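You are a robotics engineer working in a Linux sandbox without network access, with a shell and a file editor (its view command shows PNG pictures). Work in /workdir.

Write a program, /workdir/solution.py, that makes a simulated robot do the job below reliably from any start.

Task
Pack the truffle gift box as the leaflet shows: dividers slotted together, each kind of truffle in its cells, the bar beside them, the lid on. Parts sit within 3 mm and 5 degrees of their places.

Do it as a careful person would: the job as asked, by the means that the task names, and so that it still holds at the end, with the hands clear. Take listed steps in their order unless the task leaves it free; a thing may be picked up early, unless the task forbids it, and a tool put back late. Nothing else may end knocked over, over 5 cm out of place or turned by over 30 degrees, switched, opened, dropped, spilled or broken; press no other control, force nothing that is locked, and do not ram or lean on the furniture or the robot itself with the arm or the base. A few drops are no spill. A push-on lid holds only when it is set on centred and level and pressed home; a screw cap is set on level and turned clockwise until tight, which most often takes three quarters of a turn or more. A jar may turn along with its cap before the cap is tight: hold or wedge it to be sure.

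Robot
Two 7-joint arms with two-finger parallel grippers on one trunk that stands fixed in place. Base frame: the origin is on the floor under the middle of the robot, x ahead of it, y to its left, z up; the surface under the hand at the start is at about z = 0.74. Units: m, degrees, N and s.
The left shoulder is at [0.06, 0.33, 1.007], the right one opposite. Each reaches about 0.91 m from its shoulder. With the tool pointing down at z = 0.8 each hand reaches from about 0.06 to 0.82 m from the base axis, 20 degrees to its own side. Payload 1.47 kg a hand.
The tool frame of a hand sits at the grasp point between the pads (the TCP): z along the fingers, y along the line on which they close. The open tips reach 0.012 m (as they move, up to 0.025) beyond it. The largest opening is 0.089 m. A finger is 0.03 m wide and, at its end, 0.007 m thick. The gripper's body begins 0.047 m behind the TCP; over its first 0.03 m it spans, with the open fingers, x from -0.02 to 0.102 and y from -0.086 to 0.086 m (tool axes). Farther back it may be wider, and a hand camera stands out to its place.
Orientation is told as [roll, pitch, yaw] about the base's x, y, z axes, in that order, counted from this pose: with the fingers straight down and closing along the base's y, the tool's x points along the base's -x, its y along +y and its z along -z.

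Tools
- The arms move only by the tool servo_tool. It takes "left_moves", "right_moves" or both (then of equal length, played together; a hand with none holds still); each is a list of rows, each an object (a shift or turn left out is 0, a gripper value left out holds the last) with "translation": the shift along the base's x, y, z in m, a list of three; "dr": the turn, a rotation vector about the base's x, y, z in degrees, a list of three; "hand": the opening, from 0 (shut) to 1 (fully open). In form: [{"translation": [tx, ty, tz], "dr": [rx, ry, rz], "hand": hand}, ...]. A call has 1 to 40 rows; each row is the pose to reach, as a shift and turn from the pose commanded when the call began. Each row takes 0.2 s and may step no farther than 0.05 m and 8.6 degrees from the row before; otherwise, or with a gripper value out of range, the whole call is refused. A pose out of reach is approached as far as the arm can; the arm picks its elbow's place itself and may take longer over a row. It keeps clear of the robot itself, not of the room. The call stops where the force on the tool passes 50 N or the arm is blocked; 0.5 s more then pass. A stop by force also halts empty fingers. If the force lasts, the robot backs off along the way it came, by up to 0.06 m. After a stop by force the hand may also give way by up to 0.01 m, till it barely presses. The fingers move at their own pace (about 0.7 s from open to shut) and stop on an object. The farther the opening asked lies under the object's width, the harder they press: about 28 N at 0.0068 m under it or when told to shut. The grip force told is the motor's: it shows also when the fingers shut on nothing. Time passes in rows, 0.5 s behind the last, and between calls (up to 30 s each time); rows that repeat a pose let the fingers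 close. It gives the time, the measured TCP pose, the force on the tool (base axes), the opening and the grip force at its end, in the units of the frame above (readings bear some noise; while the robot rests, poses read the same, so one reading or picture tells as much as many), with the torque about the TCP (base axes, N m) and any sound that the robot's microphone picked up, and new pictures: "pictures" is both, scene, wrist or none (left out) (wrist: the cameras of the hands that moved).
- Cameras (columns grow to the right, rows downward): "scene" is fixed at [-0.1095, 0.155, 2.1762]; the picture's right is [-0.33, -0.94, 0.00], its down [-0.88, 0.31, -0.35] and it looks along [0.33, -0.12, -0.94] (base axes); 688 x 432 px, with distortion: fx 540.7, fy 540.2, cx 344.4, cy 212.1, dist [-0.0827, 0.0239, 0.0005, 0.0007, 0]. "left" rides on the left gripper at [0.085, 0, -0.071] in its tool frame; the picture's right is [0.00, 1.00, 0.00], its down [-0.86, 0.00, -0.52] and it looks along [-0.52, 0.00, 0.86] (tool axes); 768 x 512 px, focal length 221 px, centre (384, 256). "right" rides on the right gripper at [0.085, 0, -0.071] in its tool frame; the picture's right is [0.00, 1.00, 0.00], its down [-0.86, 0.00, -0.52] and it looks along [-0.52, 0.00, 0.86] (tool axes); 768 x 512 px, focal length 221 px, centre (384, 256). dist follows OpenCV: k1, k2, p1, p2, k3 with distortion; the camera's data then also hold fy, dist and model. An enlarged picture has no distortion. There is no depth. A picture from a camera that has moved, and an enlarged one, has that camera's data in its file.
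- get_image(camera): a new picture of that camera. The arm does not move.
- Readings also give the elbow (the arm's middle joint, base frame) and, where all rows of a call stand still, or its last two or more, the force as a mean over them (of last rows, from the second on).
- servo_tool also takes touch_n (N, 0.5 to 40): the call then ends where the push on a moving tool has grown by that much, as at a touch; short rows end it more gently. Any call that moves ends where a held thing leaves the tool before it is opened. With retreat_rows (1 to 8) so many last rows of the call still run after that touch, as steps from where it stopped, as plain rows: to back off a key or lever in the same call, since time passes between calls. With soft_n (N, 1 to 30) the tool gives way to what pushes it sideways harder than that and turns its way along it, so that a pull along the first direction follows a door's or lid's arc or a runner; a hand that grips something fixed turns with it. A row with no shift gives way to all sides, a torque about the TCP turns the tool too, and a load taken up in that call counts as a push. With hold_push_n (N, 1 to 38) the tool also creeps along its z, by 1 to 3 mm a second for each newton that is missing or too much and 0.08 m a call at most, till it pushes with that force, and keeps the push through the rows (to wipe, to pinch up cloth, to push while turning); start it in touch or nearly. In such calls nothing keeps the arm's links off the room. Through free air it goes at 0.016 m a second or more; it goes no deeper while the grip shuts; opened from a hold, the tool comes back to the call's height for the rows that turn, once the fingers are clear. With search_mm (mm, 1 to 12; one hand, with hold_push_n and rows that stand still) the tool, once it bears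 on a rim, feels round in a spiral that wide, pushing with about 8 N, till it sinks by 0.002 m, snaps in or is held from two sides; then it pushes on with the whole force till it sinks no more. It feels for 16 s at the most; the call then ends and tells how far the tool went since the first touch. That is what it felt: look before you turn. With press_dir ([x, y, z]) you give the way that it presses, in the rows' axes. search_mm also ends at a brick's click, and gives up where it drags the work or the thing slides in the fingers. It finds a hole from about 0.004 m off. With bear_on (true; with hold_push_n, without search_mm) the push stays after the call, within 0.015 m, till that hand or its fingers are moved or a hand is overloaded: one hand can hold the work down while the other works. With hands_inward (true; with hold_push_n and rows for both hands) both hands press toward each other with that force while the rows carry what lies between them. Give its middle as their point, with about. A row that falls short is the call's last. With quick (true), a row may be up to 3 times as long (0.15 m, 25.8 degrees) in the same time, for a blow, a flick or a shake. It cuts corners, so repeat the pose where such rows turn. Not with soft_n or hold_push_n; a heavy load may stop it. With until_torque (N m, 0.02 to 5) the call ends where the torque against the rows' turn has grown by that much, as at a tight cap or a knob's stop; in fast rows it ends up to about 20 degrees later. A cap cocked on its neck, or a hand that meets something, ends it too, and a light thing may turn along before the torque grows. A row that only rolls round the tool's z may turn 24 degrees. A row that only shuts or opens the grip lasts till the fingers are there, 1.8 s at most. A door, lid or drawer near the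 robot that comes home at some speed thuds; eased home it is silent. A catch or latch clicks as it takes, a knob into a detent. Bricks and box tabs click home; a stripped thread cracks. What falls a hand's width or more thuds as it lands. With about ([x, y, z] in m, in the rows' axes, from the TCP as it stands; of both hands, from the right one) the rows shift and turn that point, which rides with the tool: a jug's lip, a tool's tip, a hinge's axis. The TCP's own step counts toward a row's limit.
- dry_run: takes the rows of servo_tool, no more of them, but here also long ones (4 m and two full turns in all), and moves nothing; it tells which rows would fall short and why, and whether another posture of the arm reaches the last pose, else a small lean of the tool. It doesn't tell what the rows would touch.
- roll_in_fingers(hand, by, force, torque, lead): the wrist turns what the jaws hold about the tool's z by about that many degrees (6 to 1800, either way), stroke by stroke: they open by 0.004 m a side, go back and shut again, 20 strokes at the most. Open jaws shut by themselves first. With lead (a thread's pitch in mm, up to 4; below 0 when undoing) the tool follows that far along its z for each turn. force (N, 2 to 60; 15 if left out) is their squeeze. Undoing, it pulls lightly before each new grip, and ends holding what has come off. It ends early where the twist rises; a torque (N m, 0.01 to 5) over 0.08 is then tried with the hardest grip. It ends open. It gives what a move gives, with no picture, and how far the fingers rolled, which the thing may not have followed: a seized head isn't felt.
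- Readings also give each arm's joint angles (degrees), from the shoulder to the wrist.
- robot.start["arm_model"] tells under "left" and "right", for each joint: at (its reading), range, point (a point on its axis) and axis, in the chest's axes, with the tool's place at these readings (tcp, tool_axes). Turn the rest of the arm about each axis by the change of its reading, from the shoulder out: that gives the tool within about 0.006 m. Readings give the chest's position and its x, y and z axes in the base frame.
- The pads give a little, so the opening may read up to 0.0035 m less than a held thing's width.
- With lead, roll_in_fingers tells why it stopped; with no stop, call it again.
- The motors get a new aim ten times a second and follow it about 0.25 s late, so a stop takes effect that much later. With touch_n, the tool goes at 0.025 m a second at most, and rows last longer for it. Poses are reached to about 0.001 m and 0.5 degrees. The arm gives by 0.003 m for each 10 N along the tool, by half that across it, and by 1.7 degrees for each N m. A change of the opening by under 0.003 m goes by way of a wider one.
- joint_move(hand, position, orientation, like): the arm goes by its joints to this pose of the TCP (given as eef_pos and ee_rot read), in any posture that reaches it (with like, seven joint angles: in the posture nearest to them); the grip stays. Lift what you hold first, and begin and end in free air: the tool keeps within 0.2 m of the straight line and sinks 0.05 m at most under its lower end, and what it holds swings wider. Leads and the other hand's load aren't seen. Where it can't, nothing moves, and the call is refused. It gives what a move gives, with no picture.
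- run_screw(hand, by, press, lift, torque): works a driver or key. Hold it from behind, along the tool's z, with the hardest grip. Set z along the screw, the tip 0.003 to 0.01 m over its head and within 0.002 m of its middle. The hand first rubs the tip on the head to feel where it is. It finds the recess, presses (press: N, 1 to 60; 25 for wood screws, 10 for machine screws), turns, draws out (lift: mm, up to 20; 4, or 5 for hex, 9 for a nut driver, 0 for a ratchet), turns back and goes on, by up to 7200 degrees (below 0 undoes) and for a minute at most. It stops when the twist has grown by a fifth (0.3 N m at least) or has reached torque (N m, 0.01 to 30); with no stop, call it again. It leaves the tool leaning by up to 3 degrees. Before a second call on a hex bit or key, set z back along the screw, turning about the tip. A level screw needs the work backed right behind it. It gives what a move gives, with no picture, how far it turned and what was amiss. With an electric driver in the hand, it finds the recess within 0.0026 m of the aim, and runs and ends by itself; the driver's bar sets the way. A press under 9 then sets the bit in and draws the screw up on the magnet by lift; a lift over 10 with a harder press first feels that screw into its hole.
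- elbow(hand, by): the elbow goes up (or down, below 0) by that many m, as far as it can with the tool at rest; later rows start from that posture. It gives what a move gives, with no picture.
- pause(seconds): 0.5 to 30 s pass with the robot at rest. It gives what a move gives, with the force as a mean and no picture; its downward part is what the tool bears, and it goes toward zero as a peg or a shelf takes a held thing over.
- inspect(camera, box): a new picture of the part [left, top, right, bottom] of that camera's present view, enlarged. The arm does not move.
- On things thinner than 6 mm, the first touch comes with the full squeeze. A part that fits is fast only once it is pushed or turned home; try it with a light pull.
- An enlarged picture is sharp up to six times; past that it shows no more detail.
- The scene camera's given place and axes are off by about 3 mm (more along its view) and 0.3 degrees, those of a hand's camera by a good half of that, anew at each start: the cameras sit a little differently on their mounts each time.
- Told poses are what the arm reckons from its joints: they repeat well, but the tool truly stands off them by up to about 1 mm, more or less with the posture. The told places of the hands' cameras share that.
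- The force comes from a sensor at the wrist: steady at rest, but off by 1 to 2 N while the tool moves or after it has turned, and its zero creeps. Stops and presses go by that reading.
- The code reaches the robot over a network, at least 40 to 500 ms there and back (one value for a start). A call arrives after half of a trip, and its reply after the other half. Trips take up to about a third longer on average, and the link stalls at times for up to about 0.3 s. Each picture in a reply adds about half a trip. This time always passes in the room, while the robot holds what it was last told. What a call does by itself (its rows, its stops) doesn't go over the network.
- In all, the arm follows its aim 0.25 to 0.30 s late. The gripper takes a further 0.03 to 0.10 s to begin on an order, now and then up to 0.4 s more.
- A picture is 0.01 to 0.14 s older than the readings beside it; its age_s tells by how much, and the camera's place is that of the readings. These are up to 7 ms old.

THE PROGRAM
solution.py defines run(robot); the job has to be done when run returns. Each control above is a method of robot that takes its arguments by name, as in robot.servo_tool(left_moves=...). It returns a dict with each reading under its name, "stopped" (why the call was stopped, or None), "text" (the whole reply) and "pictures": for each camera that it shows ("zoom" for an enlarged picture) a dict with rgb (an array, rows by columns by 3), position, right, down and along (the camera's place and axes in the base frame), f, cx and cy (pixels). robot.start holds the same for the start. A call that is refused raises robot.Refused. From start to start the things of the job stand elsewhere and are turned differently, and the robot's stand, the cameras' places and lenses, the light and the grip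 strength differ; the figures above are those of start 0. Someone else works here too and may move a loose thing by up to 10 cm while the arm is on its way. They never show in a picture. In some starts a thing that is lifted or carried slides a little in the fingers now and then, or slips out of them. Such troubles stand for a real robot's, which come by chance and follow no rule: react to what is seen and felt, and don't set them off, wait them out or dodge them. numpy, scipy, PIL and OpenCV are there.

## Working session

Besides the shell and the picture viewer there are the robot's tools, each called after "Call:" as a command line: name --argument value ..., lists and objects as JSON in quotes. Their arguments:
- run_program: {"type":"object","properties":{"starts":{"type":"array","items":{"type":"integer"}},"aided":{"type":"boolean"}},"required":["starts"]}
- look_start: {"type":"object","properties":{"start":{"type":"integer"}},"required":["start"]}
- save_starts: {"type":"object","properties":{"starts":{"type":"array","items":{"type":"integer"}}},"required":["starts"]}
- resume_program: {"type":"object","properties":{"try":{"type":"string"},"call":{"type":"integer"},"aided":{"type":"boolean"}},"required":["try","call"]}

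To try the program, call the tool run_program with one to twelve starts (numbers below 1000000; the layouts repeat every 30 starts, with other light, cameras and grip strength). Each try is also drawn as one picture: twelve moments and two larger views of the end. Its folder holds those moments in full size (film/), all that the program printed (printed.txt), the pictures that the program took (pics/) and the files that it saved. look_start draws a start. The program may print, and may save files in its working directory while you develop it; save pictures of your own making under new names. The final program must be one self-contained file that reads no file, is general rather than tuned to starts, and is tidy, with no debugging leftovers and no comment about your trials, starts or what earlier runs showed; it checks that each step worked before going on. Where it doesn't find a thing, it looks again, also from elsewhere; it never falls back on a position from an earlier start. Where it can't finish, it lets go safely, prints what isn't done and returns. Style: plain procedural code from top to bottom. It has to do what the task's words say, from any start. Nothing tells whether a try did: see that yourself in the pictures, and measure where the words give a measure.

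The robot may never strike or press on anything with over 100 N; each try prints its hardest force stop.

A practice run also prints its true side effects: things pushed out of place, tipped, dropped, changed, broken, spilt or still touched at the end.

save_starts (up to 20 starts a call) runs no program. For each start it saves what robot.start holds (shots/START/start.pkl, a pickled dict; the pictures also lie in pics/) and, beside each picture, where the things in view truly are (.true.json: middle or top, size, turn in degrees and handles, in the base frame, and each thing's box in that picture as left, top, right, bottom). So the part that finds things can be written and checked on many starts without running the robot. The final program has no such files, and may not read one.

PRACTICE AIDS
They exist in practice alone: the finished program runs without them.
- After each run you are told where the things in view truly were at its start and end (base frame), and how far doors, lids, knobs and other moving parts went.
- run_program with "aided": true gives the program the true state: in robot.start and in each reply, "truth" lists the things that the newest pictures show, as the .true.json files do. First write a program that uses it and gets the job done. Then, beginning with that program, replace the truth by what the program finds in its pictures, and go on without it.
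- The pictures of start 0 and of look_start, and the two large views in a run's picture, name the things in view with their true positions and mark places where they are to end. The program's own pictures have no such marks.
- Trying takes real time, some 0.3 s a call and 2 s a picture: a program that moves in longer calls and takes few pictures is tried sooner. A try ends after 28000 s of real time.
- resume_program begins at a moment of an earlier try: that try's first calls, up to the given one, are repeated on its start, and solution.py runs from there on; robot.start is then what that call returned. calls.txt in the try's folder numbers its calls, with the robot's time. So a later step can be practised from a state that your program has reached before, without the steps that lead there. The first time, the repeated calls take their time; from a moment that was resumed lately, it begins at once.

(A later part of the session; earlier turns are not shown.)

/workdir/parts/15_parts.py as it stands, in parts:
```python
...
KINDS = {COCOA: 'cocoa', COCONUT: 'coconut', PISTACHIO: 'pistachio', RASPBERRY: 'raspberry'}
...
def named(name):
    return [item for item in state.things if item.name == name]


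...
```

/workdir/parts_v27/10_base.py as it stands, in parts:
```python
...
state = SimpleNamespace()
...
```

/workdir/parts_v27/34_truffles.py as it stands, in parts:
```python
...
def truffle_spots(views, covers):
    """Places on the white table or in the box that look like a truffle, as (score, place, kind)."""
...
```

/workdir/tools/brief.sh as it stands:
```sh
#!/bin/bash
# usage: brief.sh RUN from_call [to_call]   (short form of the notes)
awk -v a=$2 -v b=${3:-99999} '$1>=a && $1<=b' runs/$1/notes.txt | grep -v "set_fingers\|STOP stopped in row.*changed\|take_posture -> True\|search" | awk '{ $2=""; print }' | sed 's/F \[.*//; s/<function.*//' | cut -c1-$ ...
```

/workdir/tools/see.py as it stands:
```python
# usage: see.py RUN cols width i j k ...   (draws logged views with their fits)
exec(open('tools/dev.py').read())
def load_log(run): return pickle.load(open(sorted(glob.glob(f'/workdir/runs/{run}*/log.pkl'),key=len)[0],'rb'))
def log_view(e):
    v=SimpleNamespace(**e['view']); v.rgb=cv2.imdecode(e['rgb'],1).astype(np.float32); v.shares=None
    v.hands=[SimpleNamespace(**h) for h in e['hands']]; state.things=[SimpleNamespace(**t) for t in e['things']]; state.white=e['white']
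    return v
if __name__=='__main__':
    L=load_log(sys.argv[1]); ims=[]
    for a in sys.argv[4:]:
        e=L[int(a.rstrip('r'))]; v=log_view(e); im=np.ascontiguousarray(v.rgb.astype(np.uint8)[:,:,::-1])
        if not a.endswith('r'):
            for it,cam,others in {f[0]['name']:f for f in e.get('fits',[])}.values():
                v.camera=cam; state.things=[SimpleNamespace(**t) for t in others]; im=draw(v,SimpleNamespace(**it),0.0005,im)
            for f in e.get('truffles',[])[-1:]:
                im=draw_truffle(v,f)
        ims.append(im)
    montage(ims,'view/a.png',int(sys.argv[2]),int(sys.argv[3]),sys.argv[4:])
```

Call:
run_program --starts '[60,62,63,66,67,69,71,73,75,76]' --aided true

```text
start 60: the program ran to its end; ended at 1170 s after 664 calls; force stops 0; side effects: none; picture: runs/040_start60/film.png
truly, at the start (base frame, m): gift box middle [0.428, 0.042, 0.753], turned -92.0 degrees; short card divider middle [0.529, 0.298, 0.755], turned -71.0 degrees; short card divider middle [0.56, 0.308, 0.755], turned -71.0 degrees; short card divider middle [0.591, 0.319, 0.755], turned -71.0 degrees; short card divider middle [0.623, 0.329, 0.755], turned -71.0 degrees; long card divider middle [0.654, 0.339, 0.755], turned -71.0 degrees; long card divider middle [0.685, 0.349, 0.755], turned -71.0 degrees; cocoa truffle middle [0.303, -0.117, 0.756], turned 0.0 degrees; cocoa truffle middle [0.407, -0.174, 0.762], turned 47.0 degrees; cocoa truffle middle [0.475, -0.153, 0.762], turned 3.0 degrees; coconut truffle middle [0.276, -0.238, 0.756], turned -112.0 degrees; coconut truffle middle [0.397, -0.263, 0.762], turned 150.0 degrees; coconut truffle middle [0.47, -0.237, 0.762], turned 22.0 degrees; pistachio truffle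 middle [0.295, -0.357, 0.76], turned 22.0 degrees; pistachio truffle middle [0.405, -0.317, 0.762], turned -90.0 degrees; pistachio truffle middle [0.469, -0.317, 0.762], turned -90.0 degrees
truly, at the end (base frame, m): gift box middle [0.432, 0.039, 0.753], turned -94.0 degrees; short card divider middle [0.437, 0.105, 0.755], turned 176.0 degrees; short card divider middle [0.433, 0.056, 0.755], turned 176.0 degrees; short card divider middle [0.43, 0.008, 0.755], turned 176.0 degrees; short card divider middle [0.427, -0.041, 0.755], turned 176.0 degrees; long card divider middle [0.458, 0.049, 0.755], turned -94.0 degrees; long card divider middle [0.409, 0.052, 0.755], turned -94.0 degrees; cocoa truffle middle [0.383, 0.036, 0.761], turned 13.0 degrees; cocoa truffle middle [0.486, 0.126, 0.761], turned 63.0 degrees; cocoa truffle middle [0.435, 0.08, 0.761], turned 16.0 degrees; coconut truffle middle [0.379, -0.013, 0.761], turned -8.0 degrees; coconut truffle middle [0.483, 0.078, 0.761], turned 162.0 degrees; coconut truffle middle [0.431, 0.031, 0.761], turned 40.0 degrees; pistachio truffle middle [0.389, 0.133, 0.761], turned 69.0 degrees; pistachio truffle middle [0.481, 0.029, 0.761], turned -79.0 degrees; pistachio truffle middle [0.428, -0.017, 0.761], turned -58.0 degrees
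The box is packed and closed.

start 62: the program ran to its end; ended at 1148 s after 757 calls; force stops 0; side effects: none; picture: runs/040_start62/film.png
truly, at the start (base frame, m): gift box middle [0.489, 0.024, 0.753], turned -84.0 degrees; short card divider middle [0.606, 0.364, 0.755], turned -86.0 degrees; short card divider middle [0.639, 0.366, 0.755], turned -86.0 degrees; short card divider middle [0.672, 0.369, 0.755], turned -86.0 degrees; short card divider middle [0.705, 0.371, 0.755], turned -86.0 degrees; long card divider middle [0.738, 0.373, 0.755], turned -86.0 degrees; long card divider middle [0.771, 0.375, 0.755], turned -86.0 degrees; cocoa truffle middle [0.376, -0.222, 0.756], turned 86.0 degrees; cocoa truffle middle [0.505, -0.189, 0.762], turned -90.0 degrees; cocoa truffle middle [0.561, -0.129, 0.756], turned -23.0 degrees; coconut truffle middle [0.441, -0.253, 0.762], turned -90.0 degrees; coconut truffle middle [0.505, -0.253, 0.762], turned -90.0 degrees; coconut truffle middle [0.569, -0.253, 0.762], turned -90.0 degrees; pistachio truffle middle [0.41, -0.329, 0.762], turned -27.0 degrees; pistachio truffle middle [0.505, -0.317, 0.762], turned -90.0 degrees; pistachio truffle middle [0.661, -0.283, 0.756], turned -59.0 degrees
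truly, at the end (base frame, m): gift box middle [0.49, 0.021, 0.753], turned -85.0 degrees; short card divider middle [0.484, 0.087, 0.755], turned 5.0 degrees; short card divider middle [0.489, 0.038, 0.755], turned -175.0 degrees; short card divider middle [0.493, -0.01, 0.755], turned -175.0 degrees; short card divider middle [0.497, -0.059, 0.755], turned -175.0 degrees; long card divider middle [0.514, 0.035, 0.755], turned -85.0 degrees; long card divider middle [0.465, 0.031, 0.755], turned -85.0 degrees; cocoa truffle middle [0.487, 0.063, 0.761], turned 103.0 degrees; cocoa truffle middle [0.531, 0.116, 0.761], turned -69.0 degrees; cocoa truffle middle [0.442, 0.01, 0.761], turned -40.0 degrees; coconut truffle middle [0.491, 0.014, 0.761], turned -70.0 degrees; coconut truffle middle [0.535, 0.068, 0.761], turned -71.0 degrees; coconut truffle middle [0.446, -0.039, 0.761], turned -71.0 degrees; pistachio truffle middle [0.495, -0.035, 0.761], turned -10.0 degrees; pistachio truffle middle [0.54, 0.019, 0.761], turned -70.0 degrees; pistachio truffle middle [0.434, 0.109, 0.761], turned -105.0 degrees
The divider slipped out of the fingers.
The divider slipped out of the fingers.
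The box is packed and closed.

start 63: the program ran to its end; ended at 1041 s after 656 calls; force stops 0; side effects: none; picture: runs/040_start63/film.png
truly, at the start (base frame, m): gift box middle [0.401, 0.095, 0.753], turned 3.0 degrees; short card divider middle [0.502, 0.406, 0.755], turned -89.0 degrees; short card divider middle [0.535, 0.406, 0.755], turned -89.0 degrees; short card divider middle [0.568, 0.407, 0.755], turned -89.0 degrees; short card divider middle [0.601, 0.408, 0.755], turned -89.0 degrees; long card divider middle [0.634, 0.408, 0.755], turned -89.0 degrees; long card divider middle [0.667, 0.409, 0.755], turned -89.0 degrees; cocoa truffle middle [0.34, -0.029, 0.756], turned -166.0 degrees; cocoa truffle middle [0.412, -0.104, 0.762], turned -175.0 degrees; cocoa truffle middle [0.469, -0.139, 0.762], turned -90.0 degrees; coconut truffle middle [0.348, -0.159, 0.762], turned -176.0 degrees; coconut truffle middle [0.405, -0.203, 0.762], turned -90.0 degrees; coconut truffle middle [0.469, -0.203, 0.762], turned -90.0 degrees; pistachio truffle middle [0.283, -0.312, 0.756], turned -50.0 degrees; pistachio truffle middle [0.364, -0.259, 0.762], turned 47.0 degrees; pistachio truffle middle [0.485, -0.272, 0.762], turned 100.0 degrees
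truly, at the end (base frame, m): gift box middle [0.403, 0.094, 0.753], turned 3.0 degrees; short card divider middle [0.336, 0.089, 0.755], turned -87.0 degrees; short card divider middle [0.385, 0.092, 0.755], turned -87.0 degrees; short card divider middle [0.434, 0.095, 0.755], turned -87.0 degrees; short card divider middle [0.483, 0.098, 0.755], turned -87.0 degrees; long card divider middle [0.39, 0.117, 0.755], turned 3.0 degrees; long card divider middle [0.392, 0.068, 0.755], turned 3.0 degrees; cocoa truffle middle [0.412, 0.045, 0.761], turned 118.0 degrees; cocoa truffle middle [0.361, 0.091, 0.761], turned -162.0 degrees; cocoa truffle middle [0.308, 0.137, 0.761], turned -160.0 degrees; coconut truffle middle [0.41, 0.094, 0.761], turned -146.0 degrees; coconut truffle middle [0.358, 0.14, 0.761], turned 19.0 degrees; coconut truffle middle [0.461, 0.048, 0.761], turned -131.0 degrees; pistachio truffle middle [0.459, 0.096, 0.761], turned 11.0 degrees; pistachio truffle middle [0.407, 0.143, 0.761], turned -12.0 degrees; pistachio truffle middle [0.314, 0.039, 0.761], turned 110.0 degrees
The box is packed and closed.

start 66: the program ran to its end; ended at 1142 s after 732 calls; force stops 0; side effects: none; picture: runs/040_start66/film.png
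truly, at the start (base frame, m): gift box middle [0.484, -0.005, 0.753], turned -91.0 degrees; short card divider middle [0.563, 0.398, 0.755], turned -97.0 degrees; short card divider middle [0.596, 0.394, 0.755], turned -97.0 degrees; short card divider middle [0.628, 0.39, 0.755], turned -97.0 degrees; short card divider middle [0.661, 0.386, 0.755], turned -97.0 degrees; long card divider middle [0.694, 0.381, 0.755], turned -97.0 degrees; long card divider middle [0.726, 0.376, 0.755], turned -97.0 degrees; cocoa truffle middle [0.391, -0.189, 0.762], turned -90.0 degrees; cocoa truffle middle [0.469, -0.167, 0.762], turned 168.0 degrees; cocoa truffle middle [0.519, -0.189, 0.762], turned -90.0 degrees; coconut truffle middle [0.34, -0.233, 0.756], turned -75.0 degrees; coconut truffle middle [0.444, -0.229, 0.762], turned -156.0 degrees; coconut truffle middle [0.567, -0.262, 0.759], turned 128.0 degrees; pistachio truffle middle [0.326, -0.365, 0.756], turned 73.0 degrees; pistachio truffle middle [0.444, -0.298, 0.762], turned -47.0 degrees; pistachio truffle middle [0.581, -0.327, 0.756], turned -133.0 degrees
truly, at the end (base frame, m): gift box middle [0.486, -0.007, 0.753], turned -90.0 degrees; short card divider middle [0.486, 0.06, 0.755], turned -180.0 degrees; short card divider middle [0.486, 0.011, 0.755], turned -180.0 degrees; short card divider middle [0.486, -0.038, 0.755], turned -180.0 degrees; short card divider middle [0.486, -0.087, 0.755], turned -180.0 degrees; long card divider middle [0.51, 0.005, 0.755], turned -90.0 degrees; long card divider middle [0.462, 0.005, 0.755], turned -90.0 degrees; cocoa truffle middle [0.486, 0.035, 0.761], turned -75.0 degrees; cocoa truffle middle [0.535, 0.085, 0.761], turned -86.0 degrees; cocoa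 truffle middle [0.436, -0.015, 0.761], turned -75.0 degrees; coconut truffle middle [0.486, -0.014, 0.761], turned -61.0 degrees; coconut truffle middle [0.535, 0.034, 0.761], turned -135.0 degrees; coconut truffle middle [0.437, -0.064, 0.761], turned 141.0 degrees; pistachio truffle middle [0.485, -0.062, 0.761], turned 117.0 degrees; pistachio truffle middle [0.535, -0.014, 0.761], turned -15.0 degrees; pistachio truffle middle [0.436, 0.084, 0.761], turned -105.0 degrees
The box is packed and closed.

start 67: the program ran to its end; ended at 1051 s after 763 calls; force stops 0; side effects: none; picture: runs/040_start67/film.png
truly, at the start (base frame, m): gift box middle [0.525, 0.092, 0.753], turned -95.0 degrees; short card divider middle [0.681, 0.399, 0.755], turned -94.0 degrees; short card divider middle [0.714, 0.397, 0.755], turned -94.0 degrees; short card divider middle [0.747, 0.395, 0.755], turned -94.0 degrees; short card divider middle [0.779, 0.392, 0.755], turned -94.0 degrees; long card divider middle [0.812, 0.39, 0.755], turned -94.0 degrees; long card divider middle [0.845, 0.387, 0.755], turned -94.0 degrees; cocoa truffle middle [0.424, -0.165, 0.756], turned -84.0 degrees; cocoa truffle middle [0.538, -0.125, 0.762], turned 89.0 degrees; cocoa truffle middle [0.619, -0.139, 0.762], turned -90.0 degrees; coconut truffle middle [0.506, -0.19, 0.762], turned 103.0 degrees; coconut truffle middle [0.555, -0.203, 0.762], turned -90.0 degrees; coconut truffle middle [0.653, -0.2, 0.762], turned 139.0 degrees; pistachio truffle middle [0.464, -0.275, 0.762], turned -130.0 degrees; pistachio truffle middle [0.551, -0.276, 0.762], turned -160.0 degrees; pistachio truffle middle [0.711, -0.301, 0.756], turned 96.0 degrees
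truly, at the end (base frame, m): gift box middle [0.529, 0.091, 0.753], turned -96.0 degrees; short card divider middle [0.536, 0.156, 0.755], turned 174.0 degrees; short card divider middle [0.531, 0.108, 0.755], turned 174.0 degrees; short card divider middle [0.526, 0.059, 0.755], turned 174.0 degrees; short card divider middle [0.521, 0.011, 0.755], turned 174.0 degrees; long card divider middle [0.555, 0.1, 0.755], turned -96.0 degrees; long card divider middle [0.506, 0.105, 0.755], turned -96.0 degrees; cocoa truffle middle [0.479, 0.089, 0.761], turned -50.0 degrees; cocoa truffle middle [0.587, 0.175, 0.761], turned 124.0 degrees; cocoa truffle middle [0.533, 0.132, 0.761], turned -56.0 degrees; coconut truffle middle [0.528, 0.083, 0.761], turned 130.0 degrees; coconut truffle middle [0.582, 0.127, 0.761], turned -58.0 degrees; coconut truffle middle [0.475, 0.041, 0.761], turned -163.0 degrees; pistachio truffle middle [0.523, 0.035, 0.761], turned -102.0 degrees; pistachio truffle middle [0.578, 0.078, 0.761], turned -132.0 degrees; pistachio truffle middle [0.489, 0.187, 0.761], turned 140.0 degrees
The bar slipped out of the fingers.
The box is packed and closed.

start 69: the program ran to its end; ended at 1233 s after 734 calls; force stops 0; side effects: none; picture: runs/040_start69/film.png
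truly, at the start (base frame, m): gift box middle [0.517, 0.026, 0.753], turned -95.0 degrees; short card divider middle [0.598, 0.389, 0.755], turned -95.0 degrees; short card divider middle [0.631, 0.386, 0.755], turned -95.0 degrees; short card divider middle [0.664, 0.383, 0.755], turned -95.0 degrees; short card divider middle [0.697, 0.381, 0.755], turned -95.0 degrees; long card divider middle [0.729, 0.377, 0.755], turned -95.0 degrees; long card divider middle [0.762, 0.374, 0.755], turned -95.0 degrees; cocoa truffle middle [0.407, -0.142, 0.759], turned 32.0 degrees; cocoa truffle middle [0.544, -0.173, 0.762], turned -121.0 degrees; cocoa truffle middle [0.61, -0.171, 0.762], turned 53.0 degrees; coconut truffle middle [0.452, -0.242, 0.762], turned -93.0 degrees; coconut truffle middle [0.51, -0.256, 0.762], turned -176.0 degrees; coconut truffle middle [0.595, -0.248, 0.762], turned 70.0 degrees; pistachio truffle middle [0.431, -0.304, 0.762], turned -20.0 degrees; pistachio truffle middle [0.512, -0.309, 0.762], turned -93.0 degrees; pistachio truffle middle [0.576, -0.313, 0.762], turned -93.0 degrees
truly, at the end (base frame, m): gift box middle [0.519, 0.025, 0.753], turned -96.0 degrees; short card divider middle [0.526, 0.092, 0.755], turned 175.0 degrees; short card divider middle [0.521, 0.043, 0.755], turned 175.0 degrees; short card divider middle [0.516, -0.006, 0.755], turned 174.0 degrees; short card divider middle [0.512, -0.055, 0.755], turned 175.0 degrees; long card divider middle [0.545, 0.035, 0.755], turned -95.0 degrees; long card divider middle [0.496, 0.04, 0.755], turned -95.0 degrees; cocoa truffle middle [0.47, 0.025, 0.761], turned 44.0 degrees; cocoa truffle middle [0.577, 0.111, 0.761], turned -120.0 degrees; cocoa truffle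 middle [0.523, 0.067, 0.761], turned 82.0 degrees; coconut truffle middle [0.464, -0.025, 0.761], turned -63.0 degrees; coconut truffle middle [0.572, 0.063, 0.761], turned -133.0 degrees; coconut truffle middle [0.518, 0.019, 0.761], turned 130.0 degrees; pistachio truffle middle [0.479, 0.121, 0.761], turned -45.0 degrees; pistachio truffle middle [0.568, 0.015, 0.761], turned -62.0 degrees; pistachio truffle middle [0.514, -0.03, 0.761], turned -62.0 degrees
The divider slipped out of the fingers.
The divider slipped out of the fingers.
The box is packed and closed.

start 71: the program ran to its end; ended at 1331 s after 957 calls; force stops 0; side effects: none; picture: runs/040_start71/film.png
truly, at the start (base frame, m): gift box middle [0.433, 0.165, 0.753], turned -90.0 degrees; short card divider middle [0.548, 0.503, 0.755], turned -90.0 degrees; short card divider middle [0.581, 0.503, 0.755], turned -90.0 degrees; short card divider middle [0.614, 0.502, 0.755], turned -90.0 degrees; short card divider middle [0.647, 0.502, 0.755], turned -90.0 degrees; long card divider middle [0.68, 0.501, 0.755], turned -90.0 degrees; long card divider middle [0.713, 0.501, 0.755], turned -90.0 degrees; cocoa truffle middle [0.275, -0.034, 0.756], turned -177.0 degrees; cocoa truffle middle [0.409, 0.021, 0.756], turned -16.0 degrees; cocoa truffle middle [0.469, -0.039, 0.762], turned -90.0 degrees; coconut truffle middle [0.333, -0.086, 0.762], turned 30.0 degrees; coconut truffle middle [0.395, -0.109, 0.762], turned -40.0 degrees; coconut truffle middle [0.469, -0.103, 0.762], turned -90.0 degrees; pistachio truffle middle [0.28, -0.189, 0.756], turned -142.0 degrees; pistachio truffle middle [0.411, -0.183, 0.762], turned 49.0 degrees; pistachio truffle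 middle [0.469, -0.167, 0.762], turned -90.0 degrees
truly, at the end (base frame, m): gift box middle [0.435, 0.164, 0.753], turned -90.0 degrees; short card divider middle [0.436, 0.231, 0.755], turned 0.0 degrees; short card divider middle [0.436, 0.182, 0.755], turned 180.0 degrees; short card divider middle [0.436, 0.133, 0.755], turned 180.0 degrees; short card divider middle [0.436, 0.084, 0.755], turned 180.0 degrees; long card divider middle [0.461, 0.176, 0.755], turned -90.0 degrees; long card divider middle [0.412, 0.176, 0.755], turned -90.0 degrees; cocoa truffle middle [0.387, 0.157, 0.761], turned -146.0 degrees; cocoa truffle middle [0.436, 0.206, 0.761], turned -15.0 degrees; cocoa truffle middle [0.486, 0.254, 0.761], turned -45.0 degrees; coconut truffle middle [0.436, 0.157, 0.761], turned 45.0 degrees; coconut truffle middle [0.484, 0.206, 0.761], turned -14.0 degrees; coconut truffle middle [0.386, 0.108, 0.761], turned -106.0 degrees; pistachio truffle middle [0.387, 0.255, 0.761], turned -167.0 degrees; pistachio truffle middle [0.484, 0.158, 0.761], turned 75.0 degrees; pistachio truffle middle [0.436, 0.109, 0.761], turned -60.0 degrees
The box is packed and closed.

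start 73: the program ran to its end; ended at 1118 s after 699 calls; force stops 0; side effects: none; picture: runs/040_start73/film.png
truly, at the start (base frame, m): gift box middle [0.463, 0.121, 0.753], turned -95.0 degrees; short card divider middle [0.544, 0.447, 0.755], turned -85.0 degrees; short card divider middle [0.577, 0.45, 0.755], turned -85.0 degrees; short card divider middle [0.61, 0.453, 0.755], turned -85.0 degrees; short card divider middle [0.643, 0.456, 0.755], turned -85.0 degrees; long card divider middle [0.676, 0.459, 0.755], turned -85.0 degrees; long card divider middle [0.709, 0.462, 0.755], turned -85.0 degrees; cocoa truffle middle [0.369, -0.071, 0.762], turned -152.0 degrees; cocoa truffle middle [0.455, -0.089, 0.762], turned -90.0 degrees; cocoa truffle middle [0.518, -0.079, 0.762], turned 32.0 degrees; coconut truffle middle [0.391, -0.153, 0.762], turned -90.0 degrees; coconut truffle middle [0.455, -0.153, 0.762], turned -90.0 degrees; coconut truffle middle [0.511, -0.15, 0.762], turned 56.0 degrees; pistachio truffle middle [0.326, -0.292, 0.756], turned -103.0 degrees; pistachio truffle middle [0.483, -0.278, 0.762], turned 140.0 degrees; pistachio truffle middle [0.566, -0.296, 0.76], turned 19.0 degrees
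truly, at the end (base frame, m): gift box middle [0.464, 0.122, 0.753], turned -95.0 degrees; short card divider middle [0.47, 0.188, 0.755], turned -5.0 degrees; short card divider middle [0.466, 0.139, 0.755], turned 175.0 degrees; short card divider middle [0.462, 0.09, 0.755], turned 175.0 degrees; short card divider middle [0.458, 0.042, 0.755], turned 175.0 degrees; long card divider middle [0.49, 0.131, 0.755], turned -95.0 degrees; long card divider middle [0.441, 0.136, 0.755], turned -95.0 degrees; cocoa truffle middle [0.415, 0.119, 0.761], turned -121.0 degrees; cocoa truffle middle [0.521, 0.208, 0.761], turned -58.0 degrees; cocoa truffle middle [0.469, 0.163, 0.761], turned 76.0 degrees; coconut truffle middle [0.41, 0.071, 0.761], turned -59.0 degrees; coconut truffle middle [0.518, 0.159, 0.761], turned -59.0 degrees; coconut truffle middle [0.463, 0.115, 0.761], turned 100.0 degrees; pistachio truffle middle [0.423, 0.217, 0.761], turned -86.0 degrees; pistachio truffle middle [0.513, 0.11, 0.761], turned 169.0 degrees; pistachio truffle middle [0.459, 0.065, 0.761], turned 51.0 degrees
The box is packed and closed.

start 75: the program ran to its end; ended at 1617 s after 1110 calls; force stops 0; side effects: none; picture: runs/040_start75/film.png
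truly, at the start (base frame, m): gift box middle [0.424, 0.073, 0.753], turned -90.0 degrees; short card divider middle [0.512, 0.435, 0.755], turned -102.0 degrees; short card divider middle [0.544, 0.428, 0.755], turned -102.0 degrees; short card divider middle [0.576, 0.421, 0.755], turned -102.0 degrees; short card divider middle [0.608, 0.414, 0.755], turned -102.0 degrees; long card divider middle [0.64, 0.406, 0.755], turned -102.0 degrees; long card divider middle [0.673, 0.399, 0.755], turned -102.0 degrees; cocoa truffle middle [0.341, -0.139, 0.762], turned -90.0 degrees; cocoa truffle middle [0.384, -0.089, 0.759], turned 87.0 degrees; cocoa truffle middle [0.514, -0.09, 0.759], turned 71.0 degrees; coconut truffle middle [0.341, -0.203, 0.762], turned -90.0 degrees; coconut truffle middle [0.405, -0.203, 0.762], turned -90.0 degrees; coconut truffle middle [0.436, -0.157, 0.762], turned 0.0 degrees; pistachio truffle middle [0.341, -0.267, 0.762], turned -90.0 degrees; pistachio truffle middle [0.405, -0.267, 0.762], turned -90.0 degrees; pistachio truffle middle [0.524, -0.253, 0.756], turned 30.0 degrees
truly, at the end (base frame, m): gift box middle [0.425, 0.071, 0.753], turned -90.0 degrees; short card divider middle [0.426, 0.138, 0.755], turned -179.0 degrees; short card divider middle [0.426, 0.089, 0.755], turned -180.0 degrees; short card divider middle [0.426, 0.04, 0.755], turned -180.0 degrees; short card divider middle [0.427, -0.009, 0.755], turned -179.0 degrees; long card divider middle [0.451, 0.083, 0.755], turned -89.0 degrees; long card divider middle [0.402, 0.083, 0.755], turned -90.0 degrees; cocoa truffle middle [0.377, 0.065, 0.761], turned -47.0 degrees; cocoa truffle middle [0.474, 0.163, 0.761], turned 112.0 degrees; cocoa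 truffle middle [0.426, 0.113, 0.761], turned 135.0 degrees; coconut truffle middle [0.376, 0.014, 0.761], turned -75.0 degrees; coconut truffle middle [0.475, 0.114, 0.761], turned -60.0 degrees; coconut truffle middle [0.426, 0.064, 0.761], turned 15.0 degrees; pistachio truffle middle [0.474, 0.064, 0.761], turned -60.0 degrees; pistachio truffle middle [0.395, 0.033, 0.78], turned 146.0 degrees; pistachio truffle middle [0.427, 0.016, 0.761], turned 44.0 degrees
The divider slipped out of the fingers.
Stopped: no pistachio truffle can be picked up. Not done: the truffles, the bar, the lid

start 76: the program ran to its end; ended at 1046 s after 715 calls; force stops 0; side effects: none; picture: runs/040_start76/film.png
truly, at the start (base frame, m): gift box middle [0.454, 0.044, 0.753], turned -89.0 degrees; short card divider middle [0.575, 0.401, 0.755], turned -106.0 degrees; short card divider middle [0.606, 0.392, 0.755], turned -106.0 degrees; short card divider middle [0.638, 0.383, 0.755], turned -106.0 degrees; short card divider middle [0.67, 0.374, 0.755], turned -106.0 degrees; long card divider middle [0.701, 0.364, 0.755], turned -106.0 degrees; long card divider middle [0.733, 0.354, 0.755], turned -106.0 degrees; cocoa truffle middle [0.346, -0.13, 0.756], turned 46.0 degrees; cocoa truffle middle [0.44, -0.196, 0.762], turned 102.0 degrees; cocoa truffle middle [0.531, -0.232, 0.762], turned -173.0 degrees; coconut truffle middle [0.411, -0.271, 0.762], turned -89.0 degrees; coconut truffle middle [0.475, -0.27, 0.762], turned -89.0 degrees; coconut truffle middle [0.586, -0.267, 0.76], turned -9.0 degrees; pistachio truffle middle [0.411, -0.335, 0.762], turned -89.0 degrees; pistachio truffle middle [0.475, -0.334, 0.762], turned -89.0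 degrees; pistachio truffle middle [0.536, -0.348, 0.762], turned 76.0 degrees
truly, at the end (base frame, m): gift box middle [0.456, 0.042, 0.753], turned -87.0 degrees; short card divider middle [0.452, 0.108, 0.755], turned -177.0 degrees; short card divider middle [0.455, 0.059, 0.755], turned -177.0 degrees; short card divider middle [0.458, 0.01, 0.755], turned -177.0 degrees; short card divider middle [0.461, -0.039, 0.755], turned -177.0 degrees; long card divider middle [0.48, 0.055, 0.755], turned -87.0 degrees; long card divider middle [0.431, 0.053, 0.755], turned -87.0 degrees; cocoa truffle middle [0.408, 0.032, 0.761], turned 78.0 degrees; cocoa truffle middle [0.454, 0.084, 0.761], turned 138.0 degrees; cocoa truffle middle [0.501, 0.134, 0.761], turned -161.0 degrees; coconut truffle middle [0.504, 0.086, 0.761], turned -60.0 degrees; coconut truffle middle [0.456, 0.036, 0.761], turned -60.0 degrees; coconut truffle middle [0.41, -0.016, 0.761], turned 66.0 degrees; pistachio truffle middle [0.459, -0.014, 0.761], turned -60.0 degrees; pistachio truffle middle [0.506, 0.038, 0.761], turned -60.0 degrees; pistachio truffle middle [0.402, 0.131, 0.761], turned 139.0 degrees
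The box is packed and closed.
```

```bash
cd /workdir && python3 tools/leaf.py 040; python3 tools/offsets.py 040 | head -10; grep -n "!!" runs/040_start75/notes.txt | cut -c1-130 | head -30; c=$(grep "DROPPED truffle" runs/040_start75/notes.txt | tail -1 | awk '{print $1}'); tools/brief.sh 040_start75 $((c-12)) | head -90
```

```text
040_start60 still 664 []
040_start62 still 1054 []
040_start63 still 852 []
040_start66 still 995 []
040_start67 still 1043 []
040_start69 still 840 []
040_start71 still 1037 []
040_start73 still 67 []
040_start75 still 1080 []
040_start76 still 975 []
040_start60  dividers 1.3 truffles [1.2 1.1 0.9 0.8 0.8 0.7 0.6 0.3 0.2] [] []
040_start62  dividers 0.9 truffles [1.9 0.9 0.9 0.7 0.4 0.3 0.2 0.2 0.2] [] []
040_start63  dividers 1.2 truffles [1.4 1.3 1.2 1.1 1.  0.4 0.4 0.4 0.3] [] []
040_start66  dividers 0.7 truffles [1.4 1.4 1.  1.  1.  1.  0.  0.  0. ] [] []
040_start67  dividers 1.2 truffles [1.5 1.4 1.1 0.8 0.8 0.8 0.7 0.5 0.4] [] []
040_start69  dividers 1.0 truffles [2.3 1.9 1.4 1.  0.9 0.8 0.7 0.5 0.2] [] []
040_start71  dividers 1.6 truffles [2.2 1.4 1.  1.  1.  1.  1.  0.  0. ] [] []
040_start73  dividers 1.6 truffles [1.9 1.8 1.3 1.3 1.  1.  0.5 0.4 0.4] [] []
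040_start75  dividers 1.7 truffles [40.1  1.9  1.6  1.4  1.3  1.   0.9  0.8  0.3] [] [2, 138]
040_start76  dividers 1.0 truffles [2.5 1.9 1.3 1.1 1.  0.7 0.6 0.5 0.4] [] []
44:  95  155.4 !!   STOP stopped in row 17 (left hand): the held thing left the tool;
46:  96  161.6 !! DROPPED divider (476.5 251.7 762.8 | -1.1 -0.3 -179.6)
47:  96  161.6 !! > find_fallen left divider j [17, 8, 19, 136, -3, 38, 38]
162: 245  406.9 !!   STOP stopped in row 12 (right hand): the held thing left the tool
164: 246  411.5 !! DROPPED truffle (387.6 -30.0 797.8 | 0.1 -0.0 11.0)
165: 246  411.5 !! > seek_missing truffle
187: 293  480.8 !! > stand_up right truffle
266: 410  641.0 !! > stand_up right truffle
279: 432  669.6 !!   STOP stopped in row 12 (right hand): the held thing left the tool
281: 433  674.0 !! DROPPED truffle (358.4 -37.0 796.4 | -0.5 0.6 30.1)
282: 433  674.0 !! > seek_missing truffle
325: 496  752.9 !!   STOP stopped in row 5 (right hand): the held thing left the tool;
327: 497  756.8 !! DROPPED truffle (341.6 -202.0 774.6 | 0.0 0.1 0.0)
328: 497  756.8 !! > seek_missing truffle
361: 558  856.5 !!   STOP stopped in row 13 (right hand): the held thing left the tool
363: 559  861.1 !! DROPPED truffle (358.0 -93.0 797.2 | -0.3 0.6 14.9)
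364: 559  861.1 !! > seek_missing truffle
398: 629  954.9 !! > stand_up right truffle
412: 657  994.5 !! > stand_up right truffle
438: 699 1054.3 !! > seek_missing truffle
484: 774 1164.2 !!   STOP stopped in row 17 (right hand): the held thing left the tool
486: 775 1170.1 !! DROPPED truffle (355.7 -22.2 784.0 | 0.2 -0.0 -75.1)
487: 775 1170.1 !! > seek_missing truffle
497: 797 1199.0 !! > stand_up right truffle
508: 816 1230.3 !! > stand_up right truffle
520: 838 1268.1 !! > stand_up right truffle
534: 863 1311.8 !!   STOP stopped in row 11 (right hand): the held thing left the tool
536: 864 1316.1 !! DROPPED truffle (414.4 -65.2 799.0 | 0.0 0.1 8.6)
537: 864 1316.1 !! > seek_missing truffle
545: 897 1357.2 !! > seek_missing truffle
853  truffle [183, 184] pistachio 0.71 [ 430.5 -156.1 762.3] [-5.6 0.6 -2.8] tilt 7
855  approach -> (0.0 0.0 25.9 | 178.5 -22.9 0.0)
856  truffle [185] pistachio 0.70 [ 430.5 -156.4 762.2] [ 0. -0.3 -0. ] tilt 11
856  truffle [185, 183, 184] pistachio 0.71 [ 430.5 -156.3 762.2] [-0. -0.1 -0.1] tilt 1
858  lower -> 0.0001 
861  > set_in_cell right (2,0)
863  !! STOP stopped in row 11 (right hand): the held thing left the tool
864  !! DROPPED truffle (414.4 -65.2 799.0 | 0.0 0.1 8.6)
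864  !! > seek_missing truffle
873  fit box [188] 0.76 (-0.7 0.4 -0.8 | 0.2 -0.1 0.0)
873  truffle [188] coconut -0.68 [356.7 156.5 761.6] [-19.4 -6. -0.3] tilt 156
873  look_into right (2, 0) None
879  truffle [189, 190] raspberry 0.74 [ 406. -330.2 762. ] [ 1. -1.2 2. ] tilt 9
885  truffle [191, 192] raspberry 0.71 [ 387.9 -392.2 756. ] [ 0.9 -6.2 -4. ] tilt 10
891  truffle [193, 194] raspberry 0.69 [ 606.3 -361.5 756.2] [ 3.3 -5.5 -3.8] tilt 12
897  truffle [195, 196] coconut 0.03 [ 233.1 -209.9 759.2] [-27.9 20.1 -0.8] tilt 5
897  !! > seek_missing truffle
910  truffle [199, 200] coconut 0.23 [ 292. -448.3 763.2] [-26. -26.3 3.2] tilt 27
910  !! > seek_missing truffle
916  > survey -0.0400
941  truffle [208, 209] raspberry 0.73 [ 406.1 -330.3 761.7] [ 1.1 -1.3 1.7] tilt 8
947  truffle [210, 211] raspberry 0.71 [ 387.9 -392.3 755.4] [ 0.9 -3.3 -4.6] tilt 8
956  truffle [212, 213] raspberry 0.70 [ 606.6 -361.4 755.8] [ 3.6 -2.4 -4.2] tilt 11
964  truffle [214, 215] coconut -0.35 [235.3 540.5 738.9] [-22.7 17.5 -21.1] tilt 9
964  !! > seek_missing truffle
970  > survey 0.0400
985  dry: right hand would fall short: row 1, 2, 3, 4, 5, 6, 7, 8 (row 1: the arm is stretched; short by 0.032 m and 3.0 degr
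986  dry: right hand would fall short: row 18, 19 (row 18: the arm is stretched; short by 0.021 m and 0.0 degrees; no clear p
987  dry: right hand would fall short: row 17, 18, 19 (row 17: the arm is stretched; short by 0.007 m and 0.0 degrees; no cle
993  truffle [222, 223] raspberry 0.73 [ 406.1 -330.5 761.8] [ 1.1 -1.5 1.8] tilt 10
999  truffle [224, 225] raspberry 0.70 [ 387.7 -392.3 755.6] [ 0.7 -6.3 -4.4] tilt 9
1005  truffle [226, 227] raspberry 0.70 [ 606.3 -361.5 756. ] [ 3.3 -2.5 -4. ] tilt 12
1011  truffle [228, 229] coconut -0.09 [227. 80.2 777.3] [-31. -13.8 17.3] tilt 32
1011  !! > seek_missing truffle
1017  > survey 0
1042  truffle [237, 238] raspberry 0.73 [ 406.2 -330.4 761.6] [ 1.2 -1.4 1.6] tilt 9
1048  truffle [239, 240] raspberry 0.71 [ 387.6 -392.1 755.7] [ 0.6 -3.1 -4.3] tilt 9
1054  truffle [241, 242] raspberry 0.69 [ 606.4 -361.5 756.4] [ 3.4 -5.5 -3.6] tilt 12
1060  truffle [243, 244] coconut 0.09 [224.5 -31.5 768.6] [-33.5 -8.5 8.6] tilt 17
1060  !! > seek_missing truffle
1066  > survey -0.0400
1094  truffle [252, 253] raspberry 0.74 [ 406. -330.3 761.6] [ 1. -1.3 1.6] tilt 8
1100  truffle [254, 255] raspberry 0.71 [ 387.8 -392.4 755.8] [ 0.8 -3.4 -4.2] tilt 10
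1106  truffle [256, 257] raspberry 0.70 [ 606.4 -361.4 756.2] [ 3.4 -2.4 -3.8] tilt 11
1106  > withdraw left j [14, -28, -27, 115, -12, 91, 80]
1108  > withdraw right j [8, 27, -9, 101, -13, 45, -111]
```

```bash
cd /workdir && python3 tools/see.py 040_start75 3 640 186r 187r 188r 203r 204r 207r; cat > /tmp/a.py <<'E'
exec(open('tools/see.py').read().split("if __name__")[0])
L=load_log('040_start75')
for idx in ([186,187],[188],[197,198],[203,204,205,206,207]):
    V=[log_view(L[i]) for i in idx]; state.box=named('box')[0]
    S=truffle_spots(V, named('leaflet') + named('lid') + named('rack') + named('bar'))
    print(idx,[(round(float(s),2),(1000*p[:2]).round().astype(int).tolist(),KINDS[k][:4]) for s,p,k in S])
print([t for t in L[188]['truth'] if 'pist' in t['name']])
E
python3 /tmp/a.py
```

```text
[186, 187] [(0.98, [474, 67], 'pist'), (0.95, [474, 166], 'coco'), (0.94, [426, 115], 'coco'), (0.87, [429, 16], 'pist'), (0.81, [474, 115], 'coco'), (0.8, [375, 67], 'coco'), (0.75, [429, 70], 'coco'), (0.59, [375, 13], 'coco'), (0.33, [261, -230], 'coco')]
[188] [(0.95, [426, 115], 'coco'), (0.85, [375, 67], 'coco'), (0.71, [429, 67], 'coco'), (0.32, [471, 70], 'pist')]
[197, 198] [(0.98, [405, -329], 'rasp'), (0.72, [381, -386], 'rasp'), (0.39, [369, 13], 'coco'), (0.32, [318, -422], 'coco'), (0.25, [360, 61], 'coco')]
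[203, 204, 205, 206, 207] [(0.99, [405, -329], 'rasp'), (0.95, [474, 67], 'pist'), (0.93, [387, -389], 'rasp'), (0.89, [426, 115], 'coco'), (0.88, [603, -359], 'rasp'), (0.87, [474, 163], 'coco'), (0.86, [426, 13], 'pist'), (0.8, [378, 67], 'coco'), (0.77, [477, 115], 'coco'), (0.74, [429, 67], 'coco'), (0.49, [378, 13], 'coco'), (0.31, [330, -434], 'coco'), (0.28, [264, -434], 'coco'), (0.28, [552, -428], 'coco'), (0.27, [438, -431], 'coco'), (0.27, [594, -425], 'coco'), (0.27, [483, -431], 'coco')]
[{'name': 'pistachio truffle', 'centre': [0.474, 0.064, 0.761], 'size': [0.033, 0.033, 0.033], 'yaw': -60.0, 'tilt': 0, 'foot_top_z': [0.745, 0.778]}, {'name': 'pistachio truffle', 'centre': [0.395, 0.033, 0.78], 'size': [0.033, 0.033, 0.033], 'yaw': 146.0, 'tilt': 138, 'foot_top_z': [0.756, 0.804]}, {'name': 'pistachio truffle', 'centre': [0.427, 0.016, 0.761], 'size': [0.033, 0.033, 0.033], 'yaw': 44.0, 'tilt': 0, 'foot_top_z': [0.745, 0.778]}]
```

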